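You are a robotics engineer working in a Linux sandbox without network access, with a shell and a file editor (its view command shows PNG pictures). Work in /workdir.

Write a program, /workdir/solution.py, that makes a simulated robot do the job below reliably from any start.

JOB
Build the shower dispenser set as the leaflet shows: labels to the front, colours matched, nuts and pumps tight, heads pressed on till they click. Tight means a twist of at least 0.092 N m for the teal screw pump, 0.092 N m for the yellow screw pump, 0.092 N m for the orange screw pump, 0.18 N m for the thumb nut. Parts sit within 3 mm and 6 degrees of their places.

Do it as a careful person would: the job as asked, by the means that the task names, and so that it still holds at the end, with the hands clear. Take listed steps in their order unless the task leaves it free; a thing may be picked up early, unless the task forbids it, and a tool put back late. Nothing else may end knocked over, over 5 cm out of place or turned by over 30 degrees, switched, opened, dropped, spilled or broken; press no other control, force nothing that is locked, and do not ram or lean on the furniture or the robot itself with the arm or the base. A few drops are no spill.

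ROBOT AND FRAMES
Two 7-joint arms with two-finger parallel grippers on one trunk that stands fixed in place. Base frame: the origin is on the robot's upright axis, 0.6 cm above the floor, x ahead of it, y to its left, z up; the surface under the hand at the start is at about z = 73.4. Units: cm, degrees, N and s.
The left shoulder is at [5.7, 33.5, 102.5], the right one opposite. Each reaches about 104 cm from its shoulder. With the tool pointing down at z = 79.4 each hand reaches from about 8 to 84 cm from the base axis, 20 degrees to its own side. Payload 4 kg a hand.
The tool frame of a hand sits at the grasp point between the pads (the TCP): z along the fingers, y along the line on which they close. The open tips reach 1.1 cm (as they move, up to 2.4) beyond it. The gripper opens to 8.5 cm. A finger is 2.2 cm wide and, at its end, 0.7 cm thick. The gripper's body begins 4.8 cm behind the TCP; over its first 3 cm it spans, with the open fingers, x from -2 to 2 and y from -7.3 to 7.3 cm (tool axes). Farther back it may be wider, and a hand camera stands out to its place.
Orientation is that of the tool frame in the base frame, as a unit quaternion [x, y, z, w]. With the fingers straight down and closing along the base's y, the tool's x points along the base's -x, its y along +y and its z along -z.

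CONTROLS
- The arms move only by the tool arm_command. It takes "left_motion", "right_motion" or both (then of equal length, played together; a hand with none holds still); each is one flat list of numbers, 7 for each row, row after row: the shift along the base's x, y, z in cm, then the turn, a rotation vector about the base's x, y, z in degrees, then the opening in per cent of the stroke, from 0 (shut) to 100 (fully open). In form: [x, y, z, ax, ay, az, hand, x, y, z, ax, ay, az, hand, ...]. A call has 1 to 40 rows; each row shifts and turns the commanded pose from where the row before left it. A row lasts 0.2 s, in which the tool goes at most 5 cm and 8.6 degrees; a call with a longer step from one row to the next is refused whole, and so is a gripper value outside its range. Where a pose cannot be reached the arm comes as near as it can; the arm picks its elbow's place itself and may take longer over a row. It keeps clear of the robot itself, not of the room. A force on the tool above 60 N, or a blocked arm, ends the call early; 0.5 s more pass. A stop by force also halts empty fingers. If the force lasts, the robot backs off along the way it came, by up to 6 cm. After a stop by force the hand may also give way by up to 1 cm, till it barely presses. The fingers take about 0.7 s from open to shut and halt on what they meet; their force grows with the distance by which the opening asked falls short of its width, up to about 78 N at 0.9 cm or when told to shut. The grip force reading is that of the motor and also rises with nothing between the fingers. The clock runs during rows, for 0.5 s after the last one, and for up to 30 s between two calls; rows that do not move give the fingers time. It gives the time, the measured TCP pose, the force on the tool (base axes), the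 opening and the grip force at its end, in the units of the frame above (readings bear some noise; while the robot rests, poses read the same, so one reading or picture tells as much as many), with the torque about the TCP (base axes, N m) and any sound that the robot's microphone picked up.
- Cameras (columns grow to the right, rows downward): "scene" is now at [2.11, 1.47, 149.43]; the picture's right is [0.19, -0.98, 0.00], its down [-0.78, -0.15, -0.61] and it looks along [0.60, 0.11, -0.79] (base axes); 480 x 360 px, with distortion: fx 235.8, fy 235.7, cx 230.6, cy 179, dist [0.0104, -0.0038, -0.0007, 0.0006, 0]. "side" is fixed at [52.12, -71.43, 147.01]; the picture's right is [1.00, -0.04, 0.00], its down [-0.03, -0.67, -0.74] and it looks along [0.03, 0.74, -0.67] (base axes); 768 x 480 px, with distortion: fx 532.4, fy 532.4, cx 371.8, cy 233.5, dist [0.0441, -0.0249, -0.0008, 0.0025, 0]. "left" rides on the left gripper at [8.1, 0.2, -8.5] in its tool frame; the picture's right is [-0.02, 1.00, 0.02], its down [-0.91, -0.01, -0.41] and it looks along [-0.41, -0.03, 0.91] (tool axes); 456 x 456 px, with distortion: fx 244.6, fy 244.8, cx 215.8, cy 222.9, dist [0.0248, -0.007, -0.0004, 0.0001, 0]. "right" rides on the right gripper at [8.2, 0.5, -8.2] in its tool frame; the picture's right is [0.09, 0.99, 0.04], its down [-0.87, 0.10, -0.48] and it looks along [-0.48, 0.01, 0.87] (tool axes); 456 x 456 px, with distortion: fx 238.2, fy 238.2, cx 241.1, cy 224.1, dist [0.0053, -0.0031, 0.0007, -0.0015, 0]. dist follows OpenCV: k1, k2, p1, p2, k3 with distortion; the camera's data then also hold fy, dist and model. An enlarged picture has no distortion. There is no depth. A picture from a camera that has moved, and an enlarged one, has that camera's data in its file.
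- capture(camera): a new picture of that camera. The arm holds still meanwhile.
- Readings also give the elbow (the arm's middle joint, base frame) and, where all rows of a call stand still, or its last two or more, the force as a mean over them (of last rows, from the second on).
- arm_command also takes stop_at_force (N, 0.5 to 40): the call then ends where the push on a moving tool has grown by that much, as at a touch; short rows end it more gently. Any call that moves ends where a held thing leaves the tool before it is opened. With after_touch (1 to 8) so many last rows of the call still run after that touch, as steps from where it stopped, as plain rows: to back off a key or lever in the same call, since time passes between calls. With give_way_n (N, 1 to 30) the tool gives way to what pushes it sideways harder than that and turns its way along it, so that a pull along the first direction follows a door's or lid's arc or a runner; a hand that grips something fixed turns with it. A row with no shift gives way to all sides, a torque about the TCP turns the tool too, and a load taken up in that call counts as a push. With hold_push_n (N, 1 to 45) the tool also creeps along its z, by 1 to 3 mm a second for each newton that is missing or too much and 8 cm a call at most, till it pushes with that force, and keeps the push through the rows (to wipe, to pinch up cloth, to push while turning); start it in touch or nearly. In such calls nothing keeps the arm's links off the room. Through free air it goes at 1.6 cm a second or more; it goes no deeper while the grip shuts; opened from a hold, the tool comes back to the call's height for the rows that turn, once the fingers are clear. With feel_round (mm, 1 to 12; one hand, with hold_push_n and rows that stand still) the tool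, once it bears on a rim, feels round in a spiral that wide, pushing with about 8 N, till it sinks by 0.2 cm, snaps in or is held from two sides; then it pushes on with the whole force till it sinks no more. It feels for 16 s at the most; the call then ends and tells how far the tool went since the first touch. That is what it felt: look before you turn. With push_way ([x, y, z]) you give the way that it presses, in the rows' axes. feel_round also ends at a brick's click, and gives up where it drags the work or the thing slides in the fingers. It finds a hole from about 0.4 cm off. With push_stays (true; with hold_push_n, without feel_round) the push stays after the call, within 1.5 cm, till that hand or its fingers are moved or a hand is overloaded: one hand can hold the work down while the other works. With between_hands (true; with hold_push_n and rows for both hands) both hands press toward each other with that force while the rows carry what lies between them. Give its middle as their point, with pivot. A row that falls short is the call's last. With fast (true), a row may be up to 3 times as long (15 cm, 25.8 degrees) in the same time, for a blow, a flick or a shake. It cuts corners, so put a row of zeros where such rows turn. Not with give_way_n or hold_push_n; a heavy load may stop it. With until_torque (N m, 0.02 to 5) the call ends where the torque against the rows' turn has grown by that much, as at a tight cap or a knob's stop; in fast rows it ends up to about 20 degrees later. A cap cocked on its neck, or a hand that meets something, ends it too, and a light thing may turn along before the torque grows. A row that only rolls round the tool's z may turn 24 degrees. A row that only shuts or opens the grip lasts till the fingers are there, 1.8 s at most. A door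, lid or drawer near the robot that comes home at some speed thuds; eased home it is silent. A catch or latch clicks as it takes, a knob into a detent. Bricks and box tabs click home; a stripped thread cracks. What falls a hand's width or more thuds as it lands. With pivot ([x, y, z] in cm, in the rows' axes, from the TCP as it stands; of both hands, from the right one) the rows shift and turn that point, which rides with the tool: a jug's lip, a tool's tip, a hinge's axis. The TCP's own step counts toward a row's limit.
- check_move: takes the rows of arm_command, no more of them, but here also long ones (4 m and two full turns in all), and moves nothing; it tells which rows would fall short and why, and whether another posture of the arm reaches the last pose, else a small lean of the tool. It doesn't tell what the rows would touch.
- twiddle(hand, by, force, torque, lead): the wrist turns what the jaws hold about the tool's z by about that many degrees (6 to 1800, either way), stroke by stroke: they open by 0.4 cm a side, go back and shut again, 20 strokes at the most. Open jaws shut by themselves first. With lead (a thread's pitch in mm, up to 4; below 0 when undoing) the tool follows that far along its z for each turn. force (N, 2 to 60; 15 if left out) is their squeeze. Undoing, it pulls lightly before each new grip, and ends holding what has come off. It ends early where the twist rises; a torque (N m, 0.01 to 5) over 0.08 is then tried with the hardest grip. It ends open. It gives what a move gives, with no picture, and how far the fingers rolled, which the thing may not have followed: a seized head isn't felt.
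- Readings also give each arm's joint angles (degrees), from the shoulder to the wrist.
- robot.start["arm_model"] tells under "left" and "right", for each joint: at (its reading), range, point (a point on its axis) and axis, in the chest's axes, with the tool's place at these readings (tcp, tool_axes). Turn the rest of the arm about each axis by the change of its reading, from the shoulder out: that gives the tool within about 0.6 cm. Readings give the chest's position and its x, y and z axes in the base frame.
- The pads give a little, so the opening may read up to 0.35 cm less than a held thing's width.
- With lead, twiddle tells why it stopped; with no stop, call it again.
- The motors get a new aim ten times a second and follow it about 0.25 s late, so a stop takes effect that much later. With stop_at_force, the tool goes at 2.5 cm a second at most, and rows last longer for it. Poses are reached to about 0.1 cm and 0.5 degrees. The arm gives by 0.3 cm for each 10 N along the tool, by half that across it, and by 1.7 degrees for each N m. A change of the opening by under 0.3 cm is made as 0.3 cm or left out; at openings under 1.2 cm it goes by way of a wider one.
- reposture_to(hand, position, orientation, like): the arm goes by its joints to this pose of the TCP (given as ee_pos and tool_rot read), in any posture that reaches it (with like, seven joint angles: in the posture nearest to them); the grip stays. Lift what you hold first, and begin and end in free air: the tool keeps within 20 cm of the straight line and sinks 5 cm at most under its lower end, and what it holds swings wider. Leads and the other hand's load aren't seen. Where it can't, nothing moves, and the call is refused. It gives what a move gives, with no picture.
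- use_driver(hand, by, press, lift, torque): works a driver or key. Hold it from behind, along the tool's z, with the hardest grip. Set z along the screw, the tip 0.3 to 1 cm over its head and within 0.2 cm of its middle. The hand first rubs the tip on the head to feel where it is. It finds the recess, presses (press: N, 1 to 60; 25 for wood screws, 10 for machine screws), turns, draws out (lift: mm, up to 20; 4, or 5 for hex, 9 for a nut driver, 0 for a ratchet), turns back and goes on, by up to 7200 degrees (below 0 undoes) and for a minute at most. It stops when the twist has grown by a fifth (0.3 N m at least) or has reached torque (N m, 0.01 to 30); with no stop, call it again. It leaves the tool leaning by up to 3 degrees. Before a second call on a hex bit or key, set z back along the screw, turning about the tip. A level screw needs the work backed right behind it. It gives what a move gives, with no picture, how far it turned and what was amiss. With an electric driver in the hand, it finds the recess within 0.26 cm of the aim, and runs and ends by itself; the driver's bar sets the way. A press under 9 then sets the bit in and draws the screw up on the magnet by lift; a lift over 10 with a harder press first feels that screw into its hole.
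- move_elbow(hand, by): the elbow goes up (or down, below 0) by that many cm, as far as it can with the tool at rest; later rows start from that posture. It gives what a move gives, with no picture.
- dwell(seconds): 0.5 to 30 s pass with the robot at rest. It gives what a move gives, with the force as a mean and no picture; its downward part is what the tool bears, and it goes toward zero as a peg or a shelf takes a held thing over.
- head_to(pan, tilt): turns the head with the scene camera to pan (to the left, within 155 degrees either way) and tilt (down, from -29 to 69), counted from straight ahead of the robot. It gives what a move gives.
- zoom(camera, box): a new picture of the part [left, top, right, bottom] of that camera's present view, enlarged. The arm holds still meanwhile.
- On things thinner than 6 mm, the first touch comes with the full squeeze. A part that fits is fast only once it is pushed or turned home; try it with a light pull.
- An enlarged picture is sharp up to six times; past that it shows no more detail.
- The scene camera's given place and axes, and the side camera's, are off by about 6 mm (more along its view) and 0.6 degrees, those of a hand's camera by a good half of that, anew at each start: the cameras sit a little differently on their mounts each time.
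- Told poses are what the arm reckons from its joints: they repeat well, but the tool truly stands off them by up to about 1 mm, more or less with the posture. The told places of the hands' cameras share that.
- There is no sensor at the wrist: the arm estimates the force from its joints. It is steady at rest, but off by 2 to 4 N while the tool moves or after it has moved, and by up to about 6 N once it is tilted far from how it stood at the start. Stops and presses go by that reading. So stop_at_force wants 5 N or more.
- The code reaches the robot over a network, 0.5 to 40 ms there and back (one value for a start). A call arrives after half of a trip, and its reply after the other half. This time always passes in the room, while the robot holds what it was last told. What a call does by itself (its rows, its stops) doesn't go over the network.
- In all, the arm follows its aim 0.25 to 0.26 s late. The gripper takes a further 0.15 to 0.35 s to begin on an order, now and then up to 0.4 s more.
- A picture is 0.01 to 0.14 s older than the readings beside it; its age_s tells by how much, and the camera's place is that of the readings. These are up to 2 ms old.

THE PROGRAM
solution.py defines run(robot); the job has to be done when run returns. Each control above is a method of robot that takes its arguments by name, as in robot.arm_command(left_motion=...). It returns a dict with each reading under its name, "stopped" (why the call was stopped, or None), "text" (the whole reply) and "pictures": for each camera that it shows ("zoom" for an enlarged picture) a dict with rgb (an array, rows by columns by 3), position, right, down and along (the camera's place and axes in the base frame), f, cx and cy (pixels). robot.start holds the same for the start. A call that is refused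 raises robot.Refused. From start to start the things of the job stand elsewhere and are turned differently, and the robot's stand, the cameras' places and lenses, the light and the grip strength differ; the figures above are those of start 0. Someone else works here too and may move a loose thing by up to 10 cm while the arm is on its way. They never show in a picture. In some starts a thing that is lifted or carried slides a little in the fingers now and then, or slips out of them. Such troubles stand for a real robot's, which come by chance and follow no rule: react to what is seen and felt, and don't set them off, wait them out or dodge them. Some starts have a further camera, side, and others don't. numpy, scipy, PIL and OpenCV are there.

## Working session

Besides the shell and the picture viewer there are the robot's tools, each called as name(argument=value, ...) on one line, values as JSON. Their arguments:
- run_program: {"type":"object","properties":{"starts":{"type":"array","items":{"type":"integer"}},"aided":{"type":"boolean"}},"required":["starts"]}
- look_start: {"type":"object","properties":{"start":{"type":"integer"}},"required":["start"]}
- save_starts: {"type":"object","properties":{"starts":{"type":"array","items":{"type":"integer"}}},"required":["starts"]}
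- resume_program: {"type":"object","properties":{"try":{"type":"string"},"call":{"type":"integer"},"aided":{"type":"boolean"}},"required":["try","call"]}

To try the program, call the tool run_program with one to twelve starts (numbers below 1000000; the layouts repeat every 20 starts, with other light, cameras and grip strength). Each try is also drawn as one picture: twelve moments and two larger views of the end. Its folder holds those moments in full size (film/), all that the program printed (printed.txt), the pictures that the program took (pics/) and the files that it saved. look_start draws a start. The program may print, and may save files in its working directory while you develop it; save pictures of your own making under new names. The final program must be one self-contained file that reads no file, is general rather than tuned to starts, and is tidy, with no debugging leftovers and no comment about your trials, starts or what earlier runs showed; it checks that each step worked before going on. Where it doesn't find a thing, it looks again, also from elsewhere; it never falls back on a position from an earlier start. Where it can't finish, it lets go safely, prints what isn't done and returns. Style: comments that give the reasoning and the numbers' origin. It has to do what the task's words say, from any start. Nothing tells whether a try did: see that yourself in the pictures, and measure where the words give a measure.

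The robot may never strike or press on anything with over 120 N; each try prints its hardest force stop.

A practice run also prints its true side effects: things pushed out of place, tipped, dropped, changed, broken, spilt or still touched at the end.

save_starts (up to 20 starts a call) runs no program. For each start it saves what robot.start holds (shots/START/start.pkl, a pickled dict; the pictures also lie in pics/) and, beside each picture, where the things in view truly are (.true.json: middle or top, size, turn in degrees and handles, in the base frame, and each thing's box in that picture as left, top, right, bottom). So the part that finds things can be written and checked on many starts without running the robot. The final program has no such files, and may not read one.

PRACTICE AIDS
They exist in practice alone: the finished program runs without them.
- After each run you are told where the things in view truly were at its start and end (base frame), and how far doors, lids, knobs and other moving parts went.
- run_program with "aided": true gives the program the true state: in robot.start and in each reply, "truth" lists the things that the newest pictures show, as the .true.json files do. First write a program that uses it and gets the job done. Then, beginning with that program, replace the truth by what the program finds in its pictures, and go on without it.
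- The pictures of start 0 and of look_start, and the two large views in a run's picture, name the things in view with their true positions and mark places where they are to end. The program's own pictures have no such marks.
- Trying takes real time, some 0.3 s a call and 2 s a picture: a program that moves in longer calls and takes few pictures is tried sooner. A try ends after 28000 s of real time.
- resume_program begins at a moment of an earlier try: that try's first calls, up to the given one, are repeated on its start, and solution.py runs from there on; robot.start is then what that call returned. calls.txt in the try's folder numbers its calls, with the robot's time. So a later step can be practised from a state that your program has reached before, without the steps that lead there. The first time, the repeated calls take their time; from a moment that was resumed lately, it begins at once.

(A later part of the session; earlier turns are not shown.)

```bash
cd /workdir && ls && wc -l src/* dev/* && cat lg lg2 && ls -d */029* */*029* 2>/dev/null
```

```text
cols.pkl
dev
ed.py
env.py
fits.py
lg
lg2
lowers.py
mk
mont.py
pics
runs
shots
solution.py
src
start0
t10.py
t11.py
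t12.py
t13.py
t14.py
t15.py
t16.py
t17.py
t18.py
t19.py
t2.py
t20.py
t21.py
t22.py
t23.py
t24.py
t25.py
t26.py
t27.py
t28.py
t29.py
t3.py
t30.py
t31.py
t32.py
t33.py
t4.py
t5.py
t6.py
t7.py
t8.py
t9.py
tt.py
   132 src/a_core.py
   299 src/b_arm.py
   358 src/c_edges.py
   234 src/d_shapes.py
   114 src/e_find.py
   369 src/f_plan.py
   369 src/g_look.py
   396 src/h_job.py
     9 dev/aid.py
    50 dev/ba.py
    27 dev/base0.py
    19 dev/cap1.py
    49 dev/cap2.py
    22 dev/cap3.py
     8 dev/common.py
    90 dev/dims.py
   136 dev/log.py
     2 dev/x1.py
    15 dev/x2.py
    33 dev/x3.py
    34 dev/x4.py
    17 dev/x5.py
    13 dev/x6.py
     2 dev/x7.py
    15 dev/x8.py
  2812 total
#!/bin/sh
# lg run tail-lines
grep -v "^  File\|^    \S\|^Traceback" runs/$1/log.txt | sed 's/^SETBACK.*/SETBACK/; s/ size [0-9.]* / /; s/  */ /g' | tail -${2:-40} | cut -c1-${3:-330}
#!/bin/sh
# lg2 run from-pattern to-pattern
sed -n "/$2/,/$3/p" runs/$1/log.txt | grep -v "^  File\|^    \S\|^Traceback\|^SETBACK\|refit_stand\|see_stand\| check q" | sed 's/ size [0-9.]* / /; s/  */ /g; s/; the commanded pose is now the measured one//; s/arm_command //' | cut -c1-${4:-230}
runs/029_start124
runs/029_start124
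runs/029_start127
runs/029_start127
runs/029_start130
runs/029_start130
runs/029_start133
runs/029_start133
runs/029_start137
runs/029_start137
runs/029_start138
runs/029_start138
```

```bash
cd /workdir && cat src/a_core.py src/b_arm.py
```

```text
import copy
import dataclasses
import functools
import itertools

import cv2
import numpy as np
from scipy import ndimage
from scipy.spatial.distance import cdist
from scipy.spatial.transform import Rotation

UP = np.array([0.0, 0.0, 1.0])
FINGERS_DOWN = np.diag([-1.0, 1.0, -1.0])


class Setback(Exception):
    """A step did not work out; it may be tried again."""


class Slip(Setback):
    """What the hand carried has fallen, from this place."""

    def __init__(self, message, place):
        super().__init__(message)
        self.place = place


# ---------------------------------------------------------------- geometry

def wrap(angle, period=360.0):
    return (angle + period / 2) % period - period / 2


def norm(v):
    return np.linalg.norm(v, axis=-1)


def unit(v):
    return v / np.maximum(norm(v), 1e-9)[..., None]


def bearing(v):
    return np.degrees(np.arctan2(v[..., 1], v[..., 0]))


def heading(angle):
    return np.array([np.cos(np.radians(angle)), np.sin(np.radians(angle)), 0.0])


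def turn(vector):
    """Matrix of a rotation vector in degrees."""
    return cv2.Rodrigues(np.radians(np.asarray(vector, float)))[0]


def turn_of(matrix):
    return Rotation.from_matrix(matrix).as_rotvec(degrees=True)


def lean_of(axis):
    """The level rotation vector that takes the upright into this direction."""
    about = np.cross(UP, axis)
    return unit(about) * np.degrees(np.arctan2(norm(about), axis[2]))


class Pose:
    """A place and a rotation, or an array of such. a @ b chains two of them; a(points) maps points."""

    def __init__(self, p=(0, 0, 0), R=None):
        self.p = np.array(p, float)
        self.R = np.eye(3) if R is None else np.array(R, float)

    def __matmul__(self, other):
        return Pose((self.R @ other.p[..., None])[..., 0] + self.p, self.R @ other.R)

    def __getitem__(self, index):
        return Pose(self.p[index], self.R[index])

    def __call__(self, points):
        return np.asarray(points, float) @ self.R.T + self.p

    def inv(self):
        return Pose(-self.R.T @ self.p, self.R.T)

    def moved(self, shift):
        return Pose(self.p + shift, self.R)

    def raised(self, by):
        return self.moved(np.multiply.outer(by, UP))

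    def at_height(self, z):
        return self.raised(z - self.p[2])

    def turned(self, vector, about=None):
        about = self.p if about is None else about
        return Pose(about + turn(vector) @ (self.p - about), turn(vector) @ self.R)

    @property
    def yaw(self):
        return bearing(self.R[:, 0])

    @property
    def tilt(self):
        return np.degrees(np.arccos(np.clip(self.R[..., 2, 2], -1, 1)))


def stacked(poses):
    return Pose([pose.p for pose in poses], [pose.R for pose in poses])


def step_between(a, b):
    """The shift and the turn that lead from one pose to another."""
    return np.r_[b.p - a.p, turn_of(b.R @ a.R.T)]


def angle_between(a, b, period):
    """How far two poses of a thing are turned apart, if it looks the same every `period` degrees (0: it is round)."""
    off = a.inv() @ b
    return max(off.tilt, abs(wrap(off.yaw, period)) if period else 0)


def upright(p, yaw=0.0):
    return Pose(p, turn(yaw * UP))


def tool_pose(p, yaw, lean=(0, 0, 0)):
    """Fingers down, the camera trailing behind the heading `yaw`, then leant over."""
    return Pose(p, turn(lean) @ turn(yaw * UP) @ FINGERS_DOWN)


def yaw_and_lean(pose):
    lean = lean_of(-pose.R[:, 2])
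    return bearing(-(turn(-lean) @ pose.R)[:, 0]), lean


# ---------------------------------------------------------------- arms

STROKE = 8.5
ROW_CM, ROW_DEG, ROLL_DEG = 4.8, 8.3, 22.0      # just under the limits of a row


def tip_reach(width):
    """How far the finger tips stand beyond the TCP at this opening.

    Each finger rides on a 5.75 cm link; this gives the stated 1.1 cm open and 2.4 cm shut.
    """
    return np.sqrt(5.75 ** 2 - (width / 2 - 0.57) ** 2) - 3.3


class Link:
    """Passes calls to the robot and keeps its newest readings."""

    def __init__(self, robot):
        self.robot = robot
        self.now = dict(robot.start)

    def call(self, name, **arguments):
        try:
            reply = getattr(self.robot, name)(**arguments)
        except self.robot.Refused as refusal:
            raise Setback(f"{name} was refused: {refusal}") from None
        self.now.update(reply)
        return reply


class Arm:
    """One arm with its gripper and camera."""

    def __init__(self, link, side):
        self.link, self.side = link, side
        self.sign = 1 if side == "left" else -1
        model = link.now["arm_model"][side]
        joints = np.array(model["point"])
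        self.shoulder = joints[1] + link.now["chest position"]
        self.upper, self.lower = norm(joints[3] - joints[1]), norm(joints[5] - joints[3])
        self.hand_length = norm(np.array(model["tcp"]) - joints[5])
        self.opening = STROKE
        self.lens = link.now["pictures"][side]
        self.told_mount = self.pose.inv() @ told_pose(self.lens)
        self.correction = Pose()
        self.rest = tool_pose([44, 62 * self.sign, 104], 180)      # where it hides nothing from the head's camera
        self.load = None        # the body in the fingers, in the tool frame
        self.source = None      # the pose from which it was taken
        self.balked = False     # whether a move has fallen short in its present posture

    def reading(self, name):
        return np.array(self.link.now[f"{self.side}_{name}"], float)

    @property
    def pose(self):
        return Pose(self.reading("ee_pos"), Rotation.from_quat(self.reading("tool_rot")).as_matrix())

    @property
    def width(self):
        return float(self.reading("grip_width"))

    @property
    def twist(self):
        return self.reading("moment")[2]

    @property
    def mount(self):
        return self.told_mount @ self.correction

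    def correct_camera(self, change, views):
        """Shift and turn the camera in the tool frame, also in views that it has already taken."""
        self.correction = self.told_mount.inv() @ change @ self.mount
        for view in views:
            view.pose = view.tool @ self.mount

    def wrist(self, pose):
        """The wrist joint as seen from the shoulder."""
        return pose.p - self.hand_length * pose.R[..., 2] - self.shoulder

    def slack(self, pose):
        """Centimetres by which the pose lies inside the arm's reach."""
        wrist = self.wrist(pose)
        from_other = wrist[..., :2] + [0, 2 * self.shoulder[1]]
        # A nearly straight elbow tracks badly, and so does a wrist close over the shoulder or near the other arm.
        return np.min([self.upper + self.lower - 1.0 - norm(wrist), norm(wrist[..., :2]) - 16.0, norm(wrist) - 26.0,
                       norm(from_other) - 22.0], 0)

    def drawn_in(self, pose):
        """The nearest pose at this height that is in reach: shifted toward the middle of the reach, or leaning less."""
        yaw, lean = yaw_and_lean(pose)
        inward = -heading(bearing(self.wrist(pose))) * np.sign(norm(self.wrist(pose)[:2]) - 40)
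        changes = sorted(itertools.product(range(40), np.arange(0, norm(lean) + 0.01, 3)), key=lambda pair: 3 * pair[0] + pair[1])
        options = (tool_pose(pose.p + by * inward, yaw, lean - less * unit(lean)) for by, less in changes)
        return next((option for option in options if self.can_reach(option, 0)), pose)

    def forearm(self, pose):
        """The forearm's direction, with the elbow on top."""
        wrist = self.wrist(pose)
        along, span = unit(wrist), norm(wrist)[..., None]
        cosine = np.clip((span ** 2 + self.lower ** 2 - self.upper ** 2) / (2 * span * self.lower), -1, 1)
        return cosine * along - np.sqrt(1 - cosine ** 2) * unit(UP - along[..., 2:] * along)

    def roll(self, pose):
        """Where the last joint would stand in its range (0 to 360).

        Its two stops meet where the camera points back along the forearm.
        """
        return bearing(-(self.forearm(pose)[..., None] * pose.R).sum(-2)) % 360

    @property
    def roll_now(self):
        return 180 - self.sign * self.reading("joint angles")[6]

    @property
    def wound_up(self):
        """Whether the posture has drifted far from the one with the elbow on top, on which all plans count."""
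        angles, pose = self.reading("joint angles"), self.pose
        elbow = self.shoulder + self.wrist(pose) - self.lower * self.forearm(pose)
        return self.balked or abs(angles[[0, 2, 4]]).max() > 100 or norm(self.reading("elbow") - elbow) > 18

    def unwind(self, height):
        """Rise to this height, and take the plain posture in front of the shoulder."""
        self.balked = False
        self.send(self.rows_through([self.drawn_in(self.pose.at_height(height))]))
        plain = tool_pose([45, 25 * self.sign, height], 180)
        self.link.call("reposture_to", hand=self.side, position=plain.p.tolist(),
                       orientation=Rotation.from_matrix(plain.R).as_quat().tolist(), like=[10, 20, 0, 80, 0, 80, 0])

    def can_reach(self, pose, margin=25.0):
        forearm, fingers = self.forearm(pose), pose.R[..., 2]
        ahead = (forearm * fingers).sum(-1)
        drooping = (np.cross(unit(np.cross(UP, self.wrist(pose))), forearm) * fingers).sum(-1)
        # The wrist bends by 112 degrees at most, and flips over where it is nearly straight or bent upward.
        return ((self.slack(pose) >= 0) & (-0.37 < ahead) & (ahead < 0.975) & (drooping > -0.2 * np.sqrt(abs(1 - ahead ** 2)))
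                & (abs(self.roll(pose) - 180) < 180 - margin))

    def legs(self, poses, step=ROW_CM):
        """Straight legs through the poses, cut into rows; each turns the way that the wrist's stops allow."""
        here, roll = self.pose, self.roll_now
        for there in poses:
            (yaw, lean), (end_yaw, end_lean) = yaw_and_lean(here), yaw_and_lean(there)

            def leg(spin):
                count = int(max(norm(there.p - here.p) / step, (abs(spin) + norm(end_lean - lean)) / ROW_DEG)) + 1
                return [tool_pose(here.p + t * (there.p - here.p), yaw + t * spin, lean + t * (end_lean - lean))
                        for t in np.linspace(0, 1, count + 1)]

            short = leg(wrap(end_yaw - yaw))
            rolled = wrap(np.diff(self.roll(stacked(short)))).sum()
            extra = 360 * round((self.roll(there) - roll - rolled) / 360) if abs(rolled) > 12 else 0
            yield leg(wrap(end_yaw - yaw) + extra) if extra else short
            here, roll = there, roll + rolled + extra

    def rows_through(self, poses, step=ROW_CM):
        rows = []
        for leg in self.legs(poses, step):
            # The arm follows a quarter second late: a still row keeps it from cutting the corner.
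            rows += [np.zeros(6)] + [step_between(a, b) for a, b in zip(leg, leg[1:])]
        return rows[1:]

    def send(self, rows, **options):
        """Play rows of shift and turn; returns the last reply."""
        percent = float(np.clip(100 * self.opening / STROKE, 0, 100))
        for first in range(0, len(rows), 40):
            flat = [float(x) for row in rows[first:first + 40] for x in (*row, percent)]
            reply = self.link.call("arm_command", **{f"{self.side}_motion": flat}, **options)
            if self.load is not None and (self.width < 0.08 or "left the tool" in (reply["stopped"] or "")):
                self.load = None
                raise Slip("it slipped out of the fingers", self.pose.p)
            if reply["stopped"]:
                break
        return reply

    def move(self, *poses, step=ROW_CM):
        """Go through the poses in free air."""
        for way in (poses, poses[-1:]):
            # The arm overshoots by up to 0.3 cm, and a picture taken at once would still show that.
            reply = self.send(self.rows_through(way, step) + [np.zeros(6)] * 2)
            if reply["stopped"]:
                raise Setback(f"the {self.side} arm was stopped: {reply['stopped']}")
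            miss = step_between(self.pose, poses[-1])
            if norm(miss[:3]) < 0.5 and norm(miss[3:]) < 2:
                return
            if norm(miss[:3]) > 4:
                break
        self.balked = True
        raise Setback(f"the {self.side} arm fell short of its aim")

    def feel_to(self, pose, step=0.3, force=7.0):
        """Go slowly to the pose, but stop at a touch. Returns whether the way was free."""
        step = max(step, norm(pose.p - self.pose.p) / 39)
        return not self.send(self.rows_through([pose], step), stop_at_force=force)["stopped"]

    def settle(self, pose, within=0.04, tries=4):
        """Nudge the tool onto the pose: the joints stick, and a move ends about 0.1 cm off."""
        for _ in range(tries):
            miss = step_between(self.pose, pose)
            if norm(miss[:2]) < within and abs(miss[2]) < 2 * within and norm(miss[3:]) < 10 * within:
                return
            count = int(max(norm(miss[:3]) / ROW_CM, norm(miss[3:]) / ROW_DEG)) + 1
            self.send([miss * 0.8 / count] * count)

    def swivel(self, axis, angle, rise=0.0, pace=ROLL_DEG):
        """Turn about the upright line through a point, rising meanwhile. Returns the angle turned."""
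        start = self.pose
        yaw, lean = yaw_and_lean(start)
        count = int(abs(angle) / (pace if norm(lean) < 1 else ROW_DEG)) + 1
        path = [start.turned(t * angle * UP, axis).raised(t * rise) for t in np.linspace(0, 1, count + 1)]
        if stop := self.send([step_between(a, b) for a, b in zip(path, path[1:])])["stopped"]:
            raise Setback(f"the {self.side} arm was stopped: {stop}")
        return angle / 2 + wrap(yaw_and_lean(self.pose)[0] - yaw - angle / 2)

    def grip(self, width):
        self.opening = float(np.clip(width, 0, STROKE))
        return self.send([np.zeros(6)])

    def photo(self, points=None):
        """A picture of the hand camera, enlarged so that these points fill it."""
        size = np.array(self.lens["rgb"].shape[1::-1]) - 1.0
        low, high = np.zeros(2), size
        if points is not None:
            seen = (self.pose @ self.mount).inv()(points)
            pixels = seen[:, :2] / np.maximum(seen[:, 2:], 1.0) * self.lens["f"] + [self.lens["cx"], self.lens["cy"]]
            low, high = np.clip(pixels.min(0), 0, size), np.clip(pixels.max(0), 0, size)
        half = size / 2 * np.clip(((high - low) / size).max(), 1 / 6, 0.98)     # sharp up to six times
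        picture = enlarge(self.link, self.side, np.clip((low + high) / 2, half, size - half), half)
        told = told_pose(picture)
        return View(picture, told @ self.correction, told @ self.told_mount.inv(), self.width)


# ---------------------------------------------------------------- pictures

def told_pose(picture):
    axes = np.array([picture["right"], picture["down"], picture["along"]]).T
    return Pose(picture["position"], Rotation.from_matrix(axes).as_matrix())


def enlarge(link, camera, middle, half):
    """Enlarged pictures have no distortion, so even a whole view is taken as one."""
    box = [float(x) for x in (*(middle - half), *(middle + half))]
    return link.call("zoom", camera=camera, box=box)["pictures"]["zoom"]


class View:
    """A picture with its camera and, for a hand camera, the tool's pose and opening."""

    def __init__(self, picture, pose, tool=None, width=None):
        self.rgb, self.f = picture["rgb"], picture["f"]
        self.centre = np.array([picture["cx"], picture["cy"]])
        self.pose, self.tool, self.width = pose, tool, width
        self.screens = []       # bodies that may hide what is looked for
        self.edges = Edges(self.rgb)
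        self.paints = None

    def behind(self, screens):
        view = copy.copy(self)
        view.screens = screens
        return view

    def within(self, frame):
        """The same picture with this frame as its world."""
        view = self.behind([body.at(frame.inv() @ body.pose) for body in self.screens])
        view.pose, view.tool = frame.inv() @ self.pose, frame.inv() @ self.tool
        return view

    def project(self, points):
        seen = (points - self.pose.p) @ self.pose.R
        return seen[..., :2] / np.maximum(seen[..., 2:], 0.5) * self.f + self.centre

    def on_level(self, pixels, z):
        """Where the rays through these pixels meet the height z."""
        flat = (np.asarray(pixels, float) - self.centre) / self.f
        rays = np.concatenate([flat, np.ones_like(flat[..., :1])], -1) @ self.pose.R.T
        return self.pose.p + rays * ((z - self.pose.p[2]) / np.minimum(rays[..., 2:], -0.05))

    def shows(self, points, swell=0.05):
        """Which points lie in the picture and behind no screen."""
        pixels = self.project(points)
        shown = ((pixels > 3) & (pixels < np.array(self.rgb.shape[1::-1]) - 4)).all(-1)
        for screen in self.screens:
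            shown[shown] = ~screen.hides(points[shown], self.pose.p, swell)
        return shown


def mosaic(views):
    """Join enlarged pictures taken from one place into one."""
    f = min(view.f for view in views)
    corners = np.vstack([(np.array([[0, 0], view.rgb.shape[1::-1]]) - view.centre) * f / view.f for view in views])
    centre, size = -corners.min(0), tuple(np.ptp(corners, axis=0).astype(int))
    total = 0
    for view in views:
        rows, columns = (np.minimum(np.arange(n), np.arange(n)[::-1]) + 1e-4 for n in view.rgb.shape[:2])
        weighted = np.dstack([view.rgb, np.ones(view.rgb.shape[:2])]) * np.outer(rows, columns)[..., None]
        warp = np.column_stack([np.eye(2) * f / view.f, centre - view.centre * f / view.f])
        total += cv2.warpAffine(np.float32(weighted), warp, size, borderMode=cv2.BORDER_REPLICATE)
    rgb = np.round(total[..., :3] / total[..., 3:]).astype(np.uint8)
    return View({"rgb": rgb, "f": f, "cx": centre[0], "cy": centre[1]}, views[0].pose)
```

```bash
cd /workdir && cat src/f_plan.py
```

```text
# ---------------------------------------------------------------- the parts and the bench

@dataclasses.dataclass
class Hold:
    """A way to grip a part, from any side round the line on which the fingers close."""
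    point: tuple            # between the pads
    yaws: tuple             # of the tool; at 0 the fingers close along the part's y. None: they close along its z
    width: float
    depth: float = 0.6      # how far the finger tips go past the point, coming from the part's top
    cost: float = 0.0


@dataclasses.dataclass(eq=False)
class Kind:
    """How a kind of thing lies about, and is taken and put in; lengths are in its own frame."""
    shape: Shape
    period: float           # degrees after which its outline is the same again; 0 if it is round
    lies: tuple = ()        # rotation vectors: the ways in which it can rest, other than upright
    perch: float = 0.0      # how high over the table its lowest point is, as it is laid out
    holds: tuple = ()
    makeshifts: tuple = ()  # further holds, only good for moving it about the table
    entry: float = 0.0      # how far it travels down after it first meets its seat
    lift: float = 2.0       # how far it has to go straight up when it is taken
    drop: float = 0.0       # how far above its seat it is let go
    lead: float = 0.0       # of its thread, which begins `drop` above the seat
    tight: float = 0.0      # the twist that the job asks for, N m

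    def lift_at(self, pose):
        return 2.0 if upset(pose) else self.lift


ENDWISE, ANY_WAY = (0, 180), range(0, 360, 15)
# A flat part that lies on its face is raised on end, a little past upright, and tips onto its feet from there.
FLIPS = ((0, 80, 0), (0, -80, 0), (0, 180, 0))

STAND = Kind(stand_shape(), 360)
RACK = Kind(rack_shape(), 180)
REST = Kind(rest_shape(), 180)
LEAFLET = Kind(leaflet_shape(), 360)
CARTON = Kind(carton_shape(), 360, ((0, 90, 0), (0, -90, 0), (-90, 0, 0)))
# No finger fits between the dish and the pockets, so the dish is held by its front wall.
DISH = Kind(dish_shape(), 180, FLIPS, entry=0.4,
            holds=(*(Hold((0, y, 0.95), ENDWISE, 0.29, 0.43) for y in (-1.985, 1.985)),
                   *(Hold((x, 0, 0.7), ENDWISE, 4.24, 0.5, 2) for x in (-7, 7))))
# The grid ends nearly flush in the dish, whose walls guide it over the last few millimetres.
GRID = Kind(grid_shape(), 180, FLIPS, entry=1.0, drop=0.5,
            holds=tuple(Hold((x, 0, 1.05), ENDWISE, 3.44, 0.33, abs(x) / 2) for x in (0, -6.7, 6.7)))
FLASK = Kind(flask_shape(), 90, ((90, 0, 0),), entry=2.6, lift=3.0,
             holds=(Hold((0, 0, 7.3), (0, 90, 180, 270), 4.4, 1.3), Hold((0, 0, 10.0), ANY_WAY, 2.33, 0.85, 1.5)),
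             makeshifts=(Hold((0, 0, 3.5), (0, 90, 180, 270), 4.4, cost=2),))
# The bar is held where the finger tips can pass between two flasks.
BAR = Kind(bar_shape(), 180, perch=REST_TOP, entry=1.9,
           holds=tuple(Hold((x, 0, 0.25), ENDWISE, 3.84, 0.5) for x in (-PITCH / 2, PITCH / 2)),
           makeshifts=tuple(Hold((x, 0, 0.25), ENDWISE, 3.84, 0.5, 2) for x in (-9, 0, 9)))
NUT = Kind(nut_shape(), 0, ((90, 0, 0),), entry=1.05, drop=0.6, lead=0.1, tight=0.18,
           holds=(Hold((0, 0, 0.7), ANY_WAY, 2.38, 0.5),), makeshifts=(Hold((0, 0, 0.58), None, 1.16, cost=1),))
PUMP = Kind(pump_shape(), 0, ((82, 0, 0),), RACK_TOP - TUBE, entry=TUBE + 1.3, lift=TUBE + 1.0, drop=0.75, lead=0.3,
            tight=0.092, holds=(Hold((0, 0, 0.9), ANY_WAY, 2.86, 0.65),),
            makeshifts=(Hold((0, 0, 2.9), ANY_WAY, 0.78, cost=2), Hold((0, 0, -1.3), ANY_WAY, 1.1, cost=2),
                        *(Hold((0, 0, z), ANY_WAY, 0.44, cost=-z) for z in (-4, -7))))
# A head on its side rests on the tip of its spout, which then dips by 13 degrees; it is righted gripped from back to tip.
HEAD = Kind(head_shape(), 360, (*(turn_of(turn((13, 0, 0)) @ turn((0, y, 0))) for y in (90, -90)), (0, 180, 0)), entry=0.9,
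            holds=(Hold((0, 0, 1.0), (90, 270, 70, 110, 250, 290), 2.1, 0.75),),
            makeshifts=(Hold((0, -1.08, 1.3), (5, -5, 175, 185), 4.3, 1.05, 1),
                        Hold((0, -1.08, 1.3), (13, -13, 167, 193), 4.3, 1.05, 3), Hold((0, 0, 0.92), None, 1.83, cost=1),
                        Hold((0, -2.6, 1.37), None, 0.49, cost=2), Hold((0, -2.6, 1.37), (90, 270), 0.66, cost=2)))

HEADROOM = 17.5         # cm over the table: the finished set, the tallest loose thing, is about 15 cm high


@dataclasses.dataclass(eq=False)
class Thing:
    name: str
    kind: Kind
    paint: str
    body: Body = None       # None while it is in a hand or lost
    fast: bool = False      # whether it has clicked or been screwed on
    tried: tuple = ()       # tool poses at which a hand has gone for it; a further try had better be a different one


@dataclasses.dataclass
class Grasp:
    arm: Arm
    tool: Pose
    width: float
    cost: float = 0.0
    goal: Pose = None
    spare: float = 0.0      # how much wider than the part the fingers are opened


def upset(pose):
    """0 for a thing that stands upright, 1 on its side, 2 on its head."""
    return int(np.searchsorted([25, 135], pose.tilt))


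def pinch_pose(point, yaw, lean, depth, width):
    """The tool pose that has the point between the pads and the lowest finger corner `depth` under it.

    The tool leans about its closing line; a pad's corners have a radius of 0.5 cm, 0.6 cm off its middle.
    """
    axes = tool_pose(point, yaw, -lean * heading(yaw + 90))
    fingers, sine, cosine = axes.R[:, 2], abs(np.sin(np.radians(lean))), np.cos(np.radians(lean))
    if cosine < 0.49:       # from the side or from below: only a fallen thing is taken so
        return axes.moved((0.7 - tip_reach(width)) * fingers)
    beyond = (depth - 0.6 * sine - 0.5 * (1 - cosine)) / cosine
    return axes.moved((beyond - tip_reach(width)) * fingers + 0.6 * fingers * [1, 1, 0])


def lowest_tip(tool, width):
    across, closing, along = np.moveaxis(abs(tool.R[..., 2, :]), -1, 0)
    return tool.p[..., 2] - (tip_reach(width) - 0.5) * along - 0.6 * across - 0.5 - (width / 2 + 0.7) * closing


@functools.cache
def holds_of(kind, size, makeshifts):
    """All ways to grip a part: tool poses in its frame, widths and costs."""
    ways = [(Pose(size * np.array(hold.point), turn((0 if hold.yaws else 90, 0, 0)))
             @ pinch_pose((0, 0, 0), yaw, lean, size * hold.depth, size * hold.width), size * hold.width, hold.cost)
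            for hold in kind.holds + kind.makeshifts * makeshifts for yaw in hold.yaws or ENDWISE
            for lean in np.arange(-180, 180, 7.5)]
    tools, widths, costs = zip(*ways)
    return stacked(tools), np.array(widths), np.array(costs)


def arm_balls(arm, tool, width):
    """Balls (rows of centre and radius) that cover the forearm and the hand, but for its finger tips."""
    hand = hand_balls(round(width, 1))
    hand = hand[hand[:, 3] > 0.5]
    forearm = arm.shoulder + arm.wrist(tool) - np.outer(np.linspace(0, arm.lower, 6), arm.forearm(tool))
    return np.column_stack([np.vstack([tool(hand[:, :3]), forearm]), np.r_[hand[:, 3], [6.0] * 6]])


def gap_between(balls, others):
    return (cdist(balls[:, :3], others[:, :3]) - balls[:, 3:] - others[:, 3]).min()


def strain(arm, tools, rise):
    """A cost that grows as the tool leans or comes near the arm's limits, here or `rise` higher; infinite beyond them."""
    lean, askew = 180 - tools.tilt, abs(tools.R[..., 2, 1])
    slack = np.minimum(arm.slack(tools), arm.slack(tools.raised(rise)))
    cost = (0.5 * (lean > 1) + lean / 20 + 8 * askew + np.maximum(0, 3 - slack) / 6
            + np.maximum(0, abs(arm.roll(tools) - 180) - 110) / 40)
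    return np.where(arm.can_reach(tools) & arm.can_reach(tools.raised(rise)) & (lean < 63) & (askew < 0.6), cost, np.inf)


class Bench:
    """Where everything is believed to be, and what that leaves free for the arms."""

    def __init__(self, arms, things):
        self.arms, self.things = arms, things
        self.table = 74.0       # its height: about as stated, till the stand has been measured
        self.top = None         # an outline within which there surely is table
        self.stand = None       # with the solids of all that has been built into it
        self.knobs = {}         # the widths of the round things that stand out over the bar, by their x on the stand

    def other(self, arm):
        return self.arms[arm is self.arms[0]]

    def bodies(self, but=None):
        known = [self.stand, *(thing.body for thing in self.things)]
        return [body for body in known if body is not None and body is not but]

    def room(self, points, but=None):
        """The distance from each point to the nearest thing."""
        return np.min([body.distance(points) for body in self.bodies(but)], 0)

    def feet(self, area, perch, step, but=None):
        """Places in the area on which something may rest: at this height over the table or, if None, on any level face."""
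        spots = lattice(*(np.arange(low, high, step) for low, high in area), [self.table + (perch or 0)])
        places = [spots]
        for body in self.bodies(but) if perch is None else ():
            local = body.local(spots)[:, :2]
            for low, high in body.shape.boxes * bool(body.pose.tilt < 5):
                face = spots[((low[:2] < local) & (local < high[:2])).all(1)] * [1, 1, 0] + body(high)[2] * UP
                places.append(face[body.distance(face + 0.5 * UP) > 0.3])
        return np.vstack(places)

    def in_sight(self, points, eye, but):
        return ~np.any([body.hides(points, eye, 0.3) for body in self.bodies(but)], 0)

    def clearance(self, tools, width, load=None, but=None):
        """For each tool pose, the least gap (5 cm at most) of the hand and its load to the things around."""
        balls = hand_balls(round(width, 1))
        if load is not None:
            edges = load.shape.samples[::8]
            balls = np.vstack([balls, np.column_stack([load(edges[:, :3]), abs(edges[:, 9])])])
        centres = np.array([tool(balls[:, :3]) for tool in tools])
        radii = np.broadcast_to(balls[:, 3], centres.shape[:2])
        # Only the finger tips and the load may come near the table.
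        gaps = np.where(radii > 0.8, centres[..., 2] - radii - self.table, 5.0)
        for body in self.bodies(but):
            corners = body.corners
            near = np.maximum(corners.min(0) - centres, centres - corners.max(0)).max(2) < radii + 5
            if near.any():
                gaps[near] = np.minimum(gaps[near], body.distance(centres[near]) - radii[near])
        return np.minimum(gaps.min(1), 5.0)

    def inside_top(self, points):
        """How far inside the known part of the table each point lies."""
        return np.array([cv2.pointPolygonTest(self.top, point[:2].tolist(), True) for point in points])

    def cruising(self, arm, pose, height=HEADROOM):
        """The pose raised till the fingers and their load are at least this high over the table."""
        hang = 2.6 if arm.load is None else max(2.6, pose.p[2] - pose(arm.load.corners)[:, 2].min())
        return arm.drawn_in(pose.at_height(max(pose.p[2], self.table + height + hang)))

    def ways(self, arm, end):
        """Lists of poses that take the arm up, across and down to the end pose; low and straight ways come first."""
        # A load is carried no higher than it has to be: a fall from low down does no harm.
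        heights = [4.5, 9.0, 14.3] * (arm.load is not None) + [HEADROOM + extra for extra in (0, 5, 10, 16)]
        detours = [(0, np.zeros(3)), *((share, by * heading(angle)) for share, by in ((0.5, 9), (1, 10), (0.01, 11), (0.5, 18))
                                       for angle in range(0, 360, 45))]
        for height, (share, aside) in sorted(itertools.product(heights, detours), key=lambda o: o[0] + 0.4 * norm(o[1][1])):
            way = [self.cruising(arm, arm.pose, height), self.cruising(arm, end, height), end]
            if share:
                across = list(arm.legs(way))[1]
                way.insert(1, across[int(share * (len(across) - 1))].moved(aside))
            yield [b for a, b in zip([arm.pose] + way, way) if norm(step_between(a, b)) > 0.01] or [end]

    def route(self, arm, end):
        """The first way to the end pose that keeps 2 cm from everything, or else the one that comes nearest to that."""
        best, other = (-np.inf, None), self.other(arm)
        in_the_way = arm_balls(other, other.pose, other.width)
        for way in self.ways(arm, end):
            path = stacked([pose for leg in arm.legs(way, 2.0) for pose in leg])
            room = arm.slack(path).min() + 0.6
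            if arm.load is not None:
                inside = self.inside_top(path.p)
                room = min(room, inside.min() + 2 - min(0, inside[0], inside[-1]))
            if room < best[0]:
                continue
            gaps = np.minimum(self.clearance(path, arm.width, arm.load),
                              [gap_between(arm_balls(arm, pose, arm.width), in_the_way) for pose in path])
            # Near its ends, a way can't have much more room than they have.
            near_ends = [gaps[k] - 0.1 - 0.25 * abs(gaps[k]) + norm(path.p - path.p[k]) / 8 for k in (0, -1)]
            room = min(room, (gaps - np.minimum(2.0, np.min(near_ends, 0))).min())
            if room > 0:
                return way
            if gaps.min() > min(0.1, gaps[0] - 0.1, gaps[-1] - 0.1):
                best = max(best, (room, way), key=lambda option: option[0])
        if best[1] is None:
            raise Setback(f"the {arm.side} arm has no free way")
        return best[1]

    def off_floor(self, tools, widths, body):
        """The tool poses, raised where the finger tips would scrape what the body lies on. The bar's rest is open."""
        floor = self.table if body.shape is BAR.shape else max(self.table, body.foot)
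        return tools.raised(np.maximum(0, floor + 0.12 - lowest_tip(tools, widths)))

    def cramping(self, tool, width, rise, but):
        """A cost for lack of room round a grasp and on the way up from it; infinite if there is none."""
        gaps = self.clearance([tool.raised(by) for by in (0, 1.3, 1.3 + rise / 2, 1.3 + rise)], width, but=but)
        # At the grasp itself the tips are always close over whatever the part rests on.
        return np.inf if gaps.min() < 0.02 else max(0, 1.5 - gaps[1:].min())

    def plan(self, part, pose, goals, seated):
        """The easiest grasp with which one arm can take the part from the pose to one of the goals, or None."""
        kind, body = part.kind, part.body
        entry, drop = (kind.entry, kind.drop) if seated else (2.0, 0.0)
        holds, widths, costs = holds_of(kind, body.size, not seated)
        tools = self.off_floor(pose @ holds, widths, body.at(pose))
        repeats = sum((norm(tools.p - tried.p) < 1.5) & (norm(norm(tools.R - tried.R)) < 0.6) for tried in part.tried)
        taking = costs + repeats + np.array([strain(arm, tools, kind.lift_at(pose) + 1) for arm in self.arms])
        usable = np.isfinite(taking).any(0)
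        tools, widths, taking = tools[usable], widths[usable], taking[:, usable]
        ends = stacked(goals)[None] @ (pose.inv() @ tools)[:, None]
        totals = taking[..., None] + np.array([strain(arm, ends, entry + 1.5) for arm in self.arms])
        totals += norm(stacked(goals).p - pose.p) / 40 * (not seated)

        @functools.cache
        def cramping_to_take(k):
            balls = hand_balls(round(widths[k], 1))
            gaps = body.at(pose).distance(tools[k](balls[:, :3])) - balls[:, 3]
            if gaps[balls[:, 3] > 0.8].min() < 0.1:     # the part itself is in the hand's way
                return np.inf, 0
            return min((2 * self.cramping(tools[k], widths[k] + spare, 7, body) + cost, spare) for spare, cost in ((2.0, 0), (0.7, 4)))

        best = Grasp(None, None, 0, np.inf)
        for a, k, g in zip(*np.unravel_index(np.argsort(totals, None, "stable")[:3000], totals.shape)):
            if totals[a, k, g] >= best.cost - 0.1:
                break
            cost, spare = cramping_to_take(k)
            cost += totals[a, k, g]
            if cost < best.cost - 0.1:
                cost += self.cramping(ends[k, g].raised(drop), widths[k] + 0.3, entry, body)
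                if cost < best.cost:
                    best = Grasp(self.arms[a], tools[k], widths[k], cost, goals[g], spare)
        return best if best.arm else None

    def free_places(self, part, body, level):
        """Poses, upset to this level, in which the part's body could be set down: at roomy spots nearby, in easy reach."""
        spots = lattice(range(100), range(-60, 80), [self.table + 0.5])
        room = np.minimum(self.inside_top(spots) + 1, self.room(spots, body))

        def room_at(points):
            return sample(room.reshape(100, -1), points[:, 1::-1] + [60, 0]).min()

        above = Pose(spots + 20 * UP, np.broadcast_to(FINGERS_DOWN, (len(spots), 3, 3)))
        merit = np.minimum(room, 7) + np.clip(np.min([arm.slack(above) for arm in self.arms], 0), -20, 6) / 3
        merit = np.where(room < 2.5, -np.inf, merit - norm(spots - body.pose.p) / 25)
        lies = [lie for lie in map(turn, ((0, 0, 0), *part.kind.lies)) if upset(Pose(R=lie)) == level]
        places = []
        for _ in range(8):
            spot = spots[merit.argmax()]
            merit[norm(spots - spot) < 8] = -np.inf
            for lie, yaw in itertools.product(lies, range(0, 360, 30)):
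                there = body.at(Pose(R=turn(yaw * UP) @ lie))
                there = there.at(there.pose.moved(spot - there.corners.mean(0))).put_on(self.table)
                if room_at(there(there.shape.samples[:, :3])) > 1.5:
                    places.append(there.pose)
        if not places:
            raise Setback("there is no room to set it down")
        return places

    def plan_move(self, part, goals, seated):
        """The next move toward one of the goals: straight there or, if that is hard, to a free place first."""
        best = self.plan(part, part.body.pose, goals, seated)
        level = max(upset(part.body.pose), part.kind is PUMP)       # a pump cannot stand on the table
        if best is None or best.cost > 5 + 6 * level:
            for place in self.free_places(part, part.body, level):
                first = self.plan(part, part.body.pose, [place], False)
                if first and (best is None or first.cost + 3 < best.cost):
                    second = self.plan(part, place, goals, seated)
                    first.cost += 3 + (second.cost if second else np.inf)
                    if first.cost < (best.cost if best else np.inf):
                        best = first
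        if best is None:
            raise Setback("neither arm can take it there")
        return best

    def braces(self, arm, axis):
        """Ways for the arm to keep the stand from turning about this axis: its fingers astride a neck, nut or pump far off.

        They don't grip, which could work a tight part loose, so they have to stand roughly across the bar.
        """
        yaws = self.stand.pose.yaw + np.add.outer(ENDWISE, range(-48, 49, 12)).ravel()
        for x, width in self.knobs.items():
            point, width = self.stand((x, ROW_Y, BAR_SEAT + BAR_THICK + 0.8)), self.stand.size * width
            tools = stacked([pinch_pose(point, yaw, lean, 0.5, width) for yaw in yaws for lean in range(-60, 61, 10)])
            costs = strain(arm, tools, 5) + abs(tools.R[:, :, 1] @ self.stand.pose.R[:, 0])
            for k in np.flatnonzero(np.isfinite(costs) & (norm(point - axis) > 9)):
                cost = costs[k] + self.cramping(tools[k], width + 1.2, 4, None)
                if np.isfinite(cost):
                    yield Grasp(arm, tools[k], width, cost / 4 + 10 / norm(point - axis))

    def plan_screwing(self, part, proud, at_hand):
        """For a part that has `proud` cm to go: the grasp at the start of a stroke, the stroke's angle, and the other hand's brace."""
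        body, hold = part.body, part.kind.holds[0]
        axis, width, best, least = body(hold.point) - proud * UP, body.size * hold.width, None, np.inf
        braces = {arm: sorted(self.braces(self.other(arm), axis), key=lambda brace: brace.cost) for arm in self.arms}
        for lean, arm in itertools.product((0, -4, -8, -12, -17, -23), self.arms):
            behind = bearing(axis - arm.shoulder)
            tools = stacked([pinch_pose(axis, behind + roll, lean, body.size * hold.depth, width) for roll in range(310, 49, -10)])
            good = (self.clearance(tools, width + 1.0, but=body) > 0.1) & arm.can_reach(tools.raised(2))
            sweep = [arm_balls(arm, tool, width + 1.0) for tool in tools]
            for brace in braces[arm] * int(good.sum() > 4):
                cost = bool(lean) + abs(lean) / 10 + 0.5 * (arm is not at_hand) + brace.cost
                if cost + 30 / good.sum() >= least:
                    break
                helper = np.vstack([arm_balls(brace.arm, brace.tool.raised(by), brace.width + 1.2) for by in (0, 4)])
                runs, count = ndimage.label(good & [gap_between(balls, helper) > 2 for balls in sweep])
                run = max((np.flatnonzero(runs == 1 + k) for k in range(count)), key=len, default=[])
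                if len(run) > 4 and (cost := cost + 30 / len(run) + max(0, 1 - arm.slack(tools[run[0]]))) < least:
                    best, least = (Grasp(arm, tools[run[0]].raised(proud), width), 10 * (len(run) - 1), brace), cost
        if best is None:
            raise Setback("the arms have no room to turn it")
        return best
```

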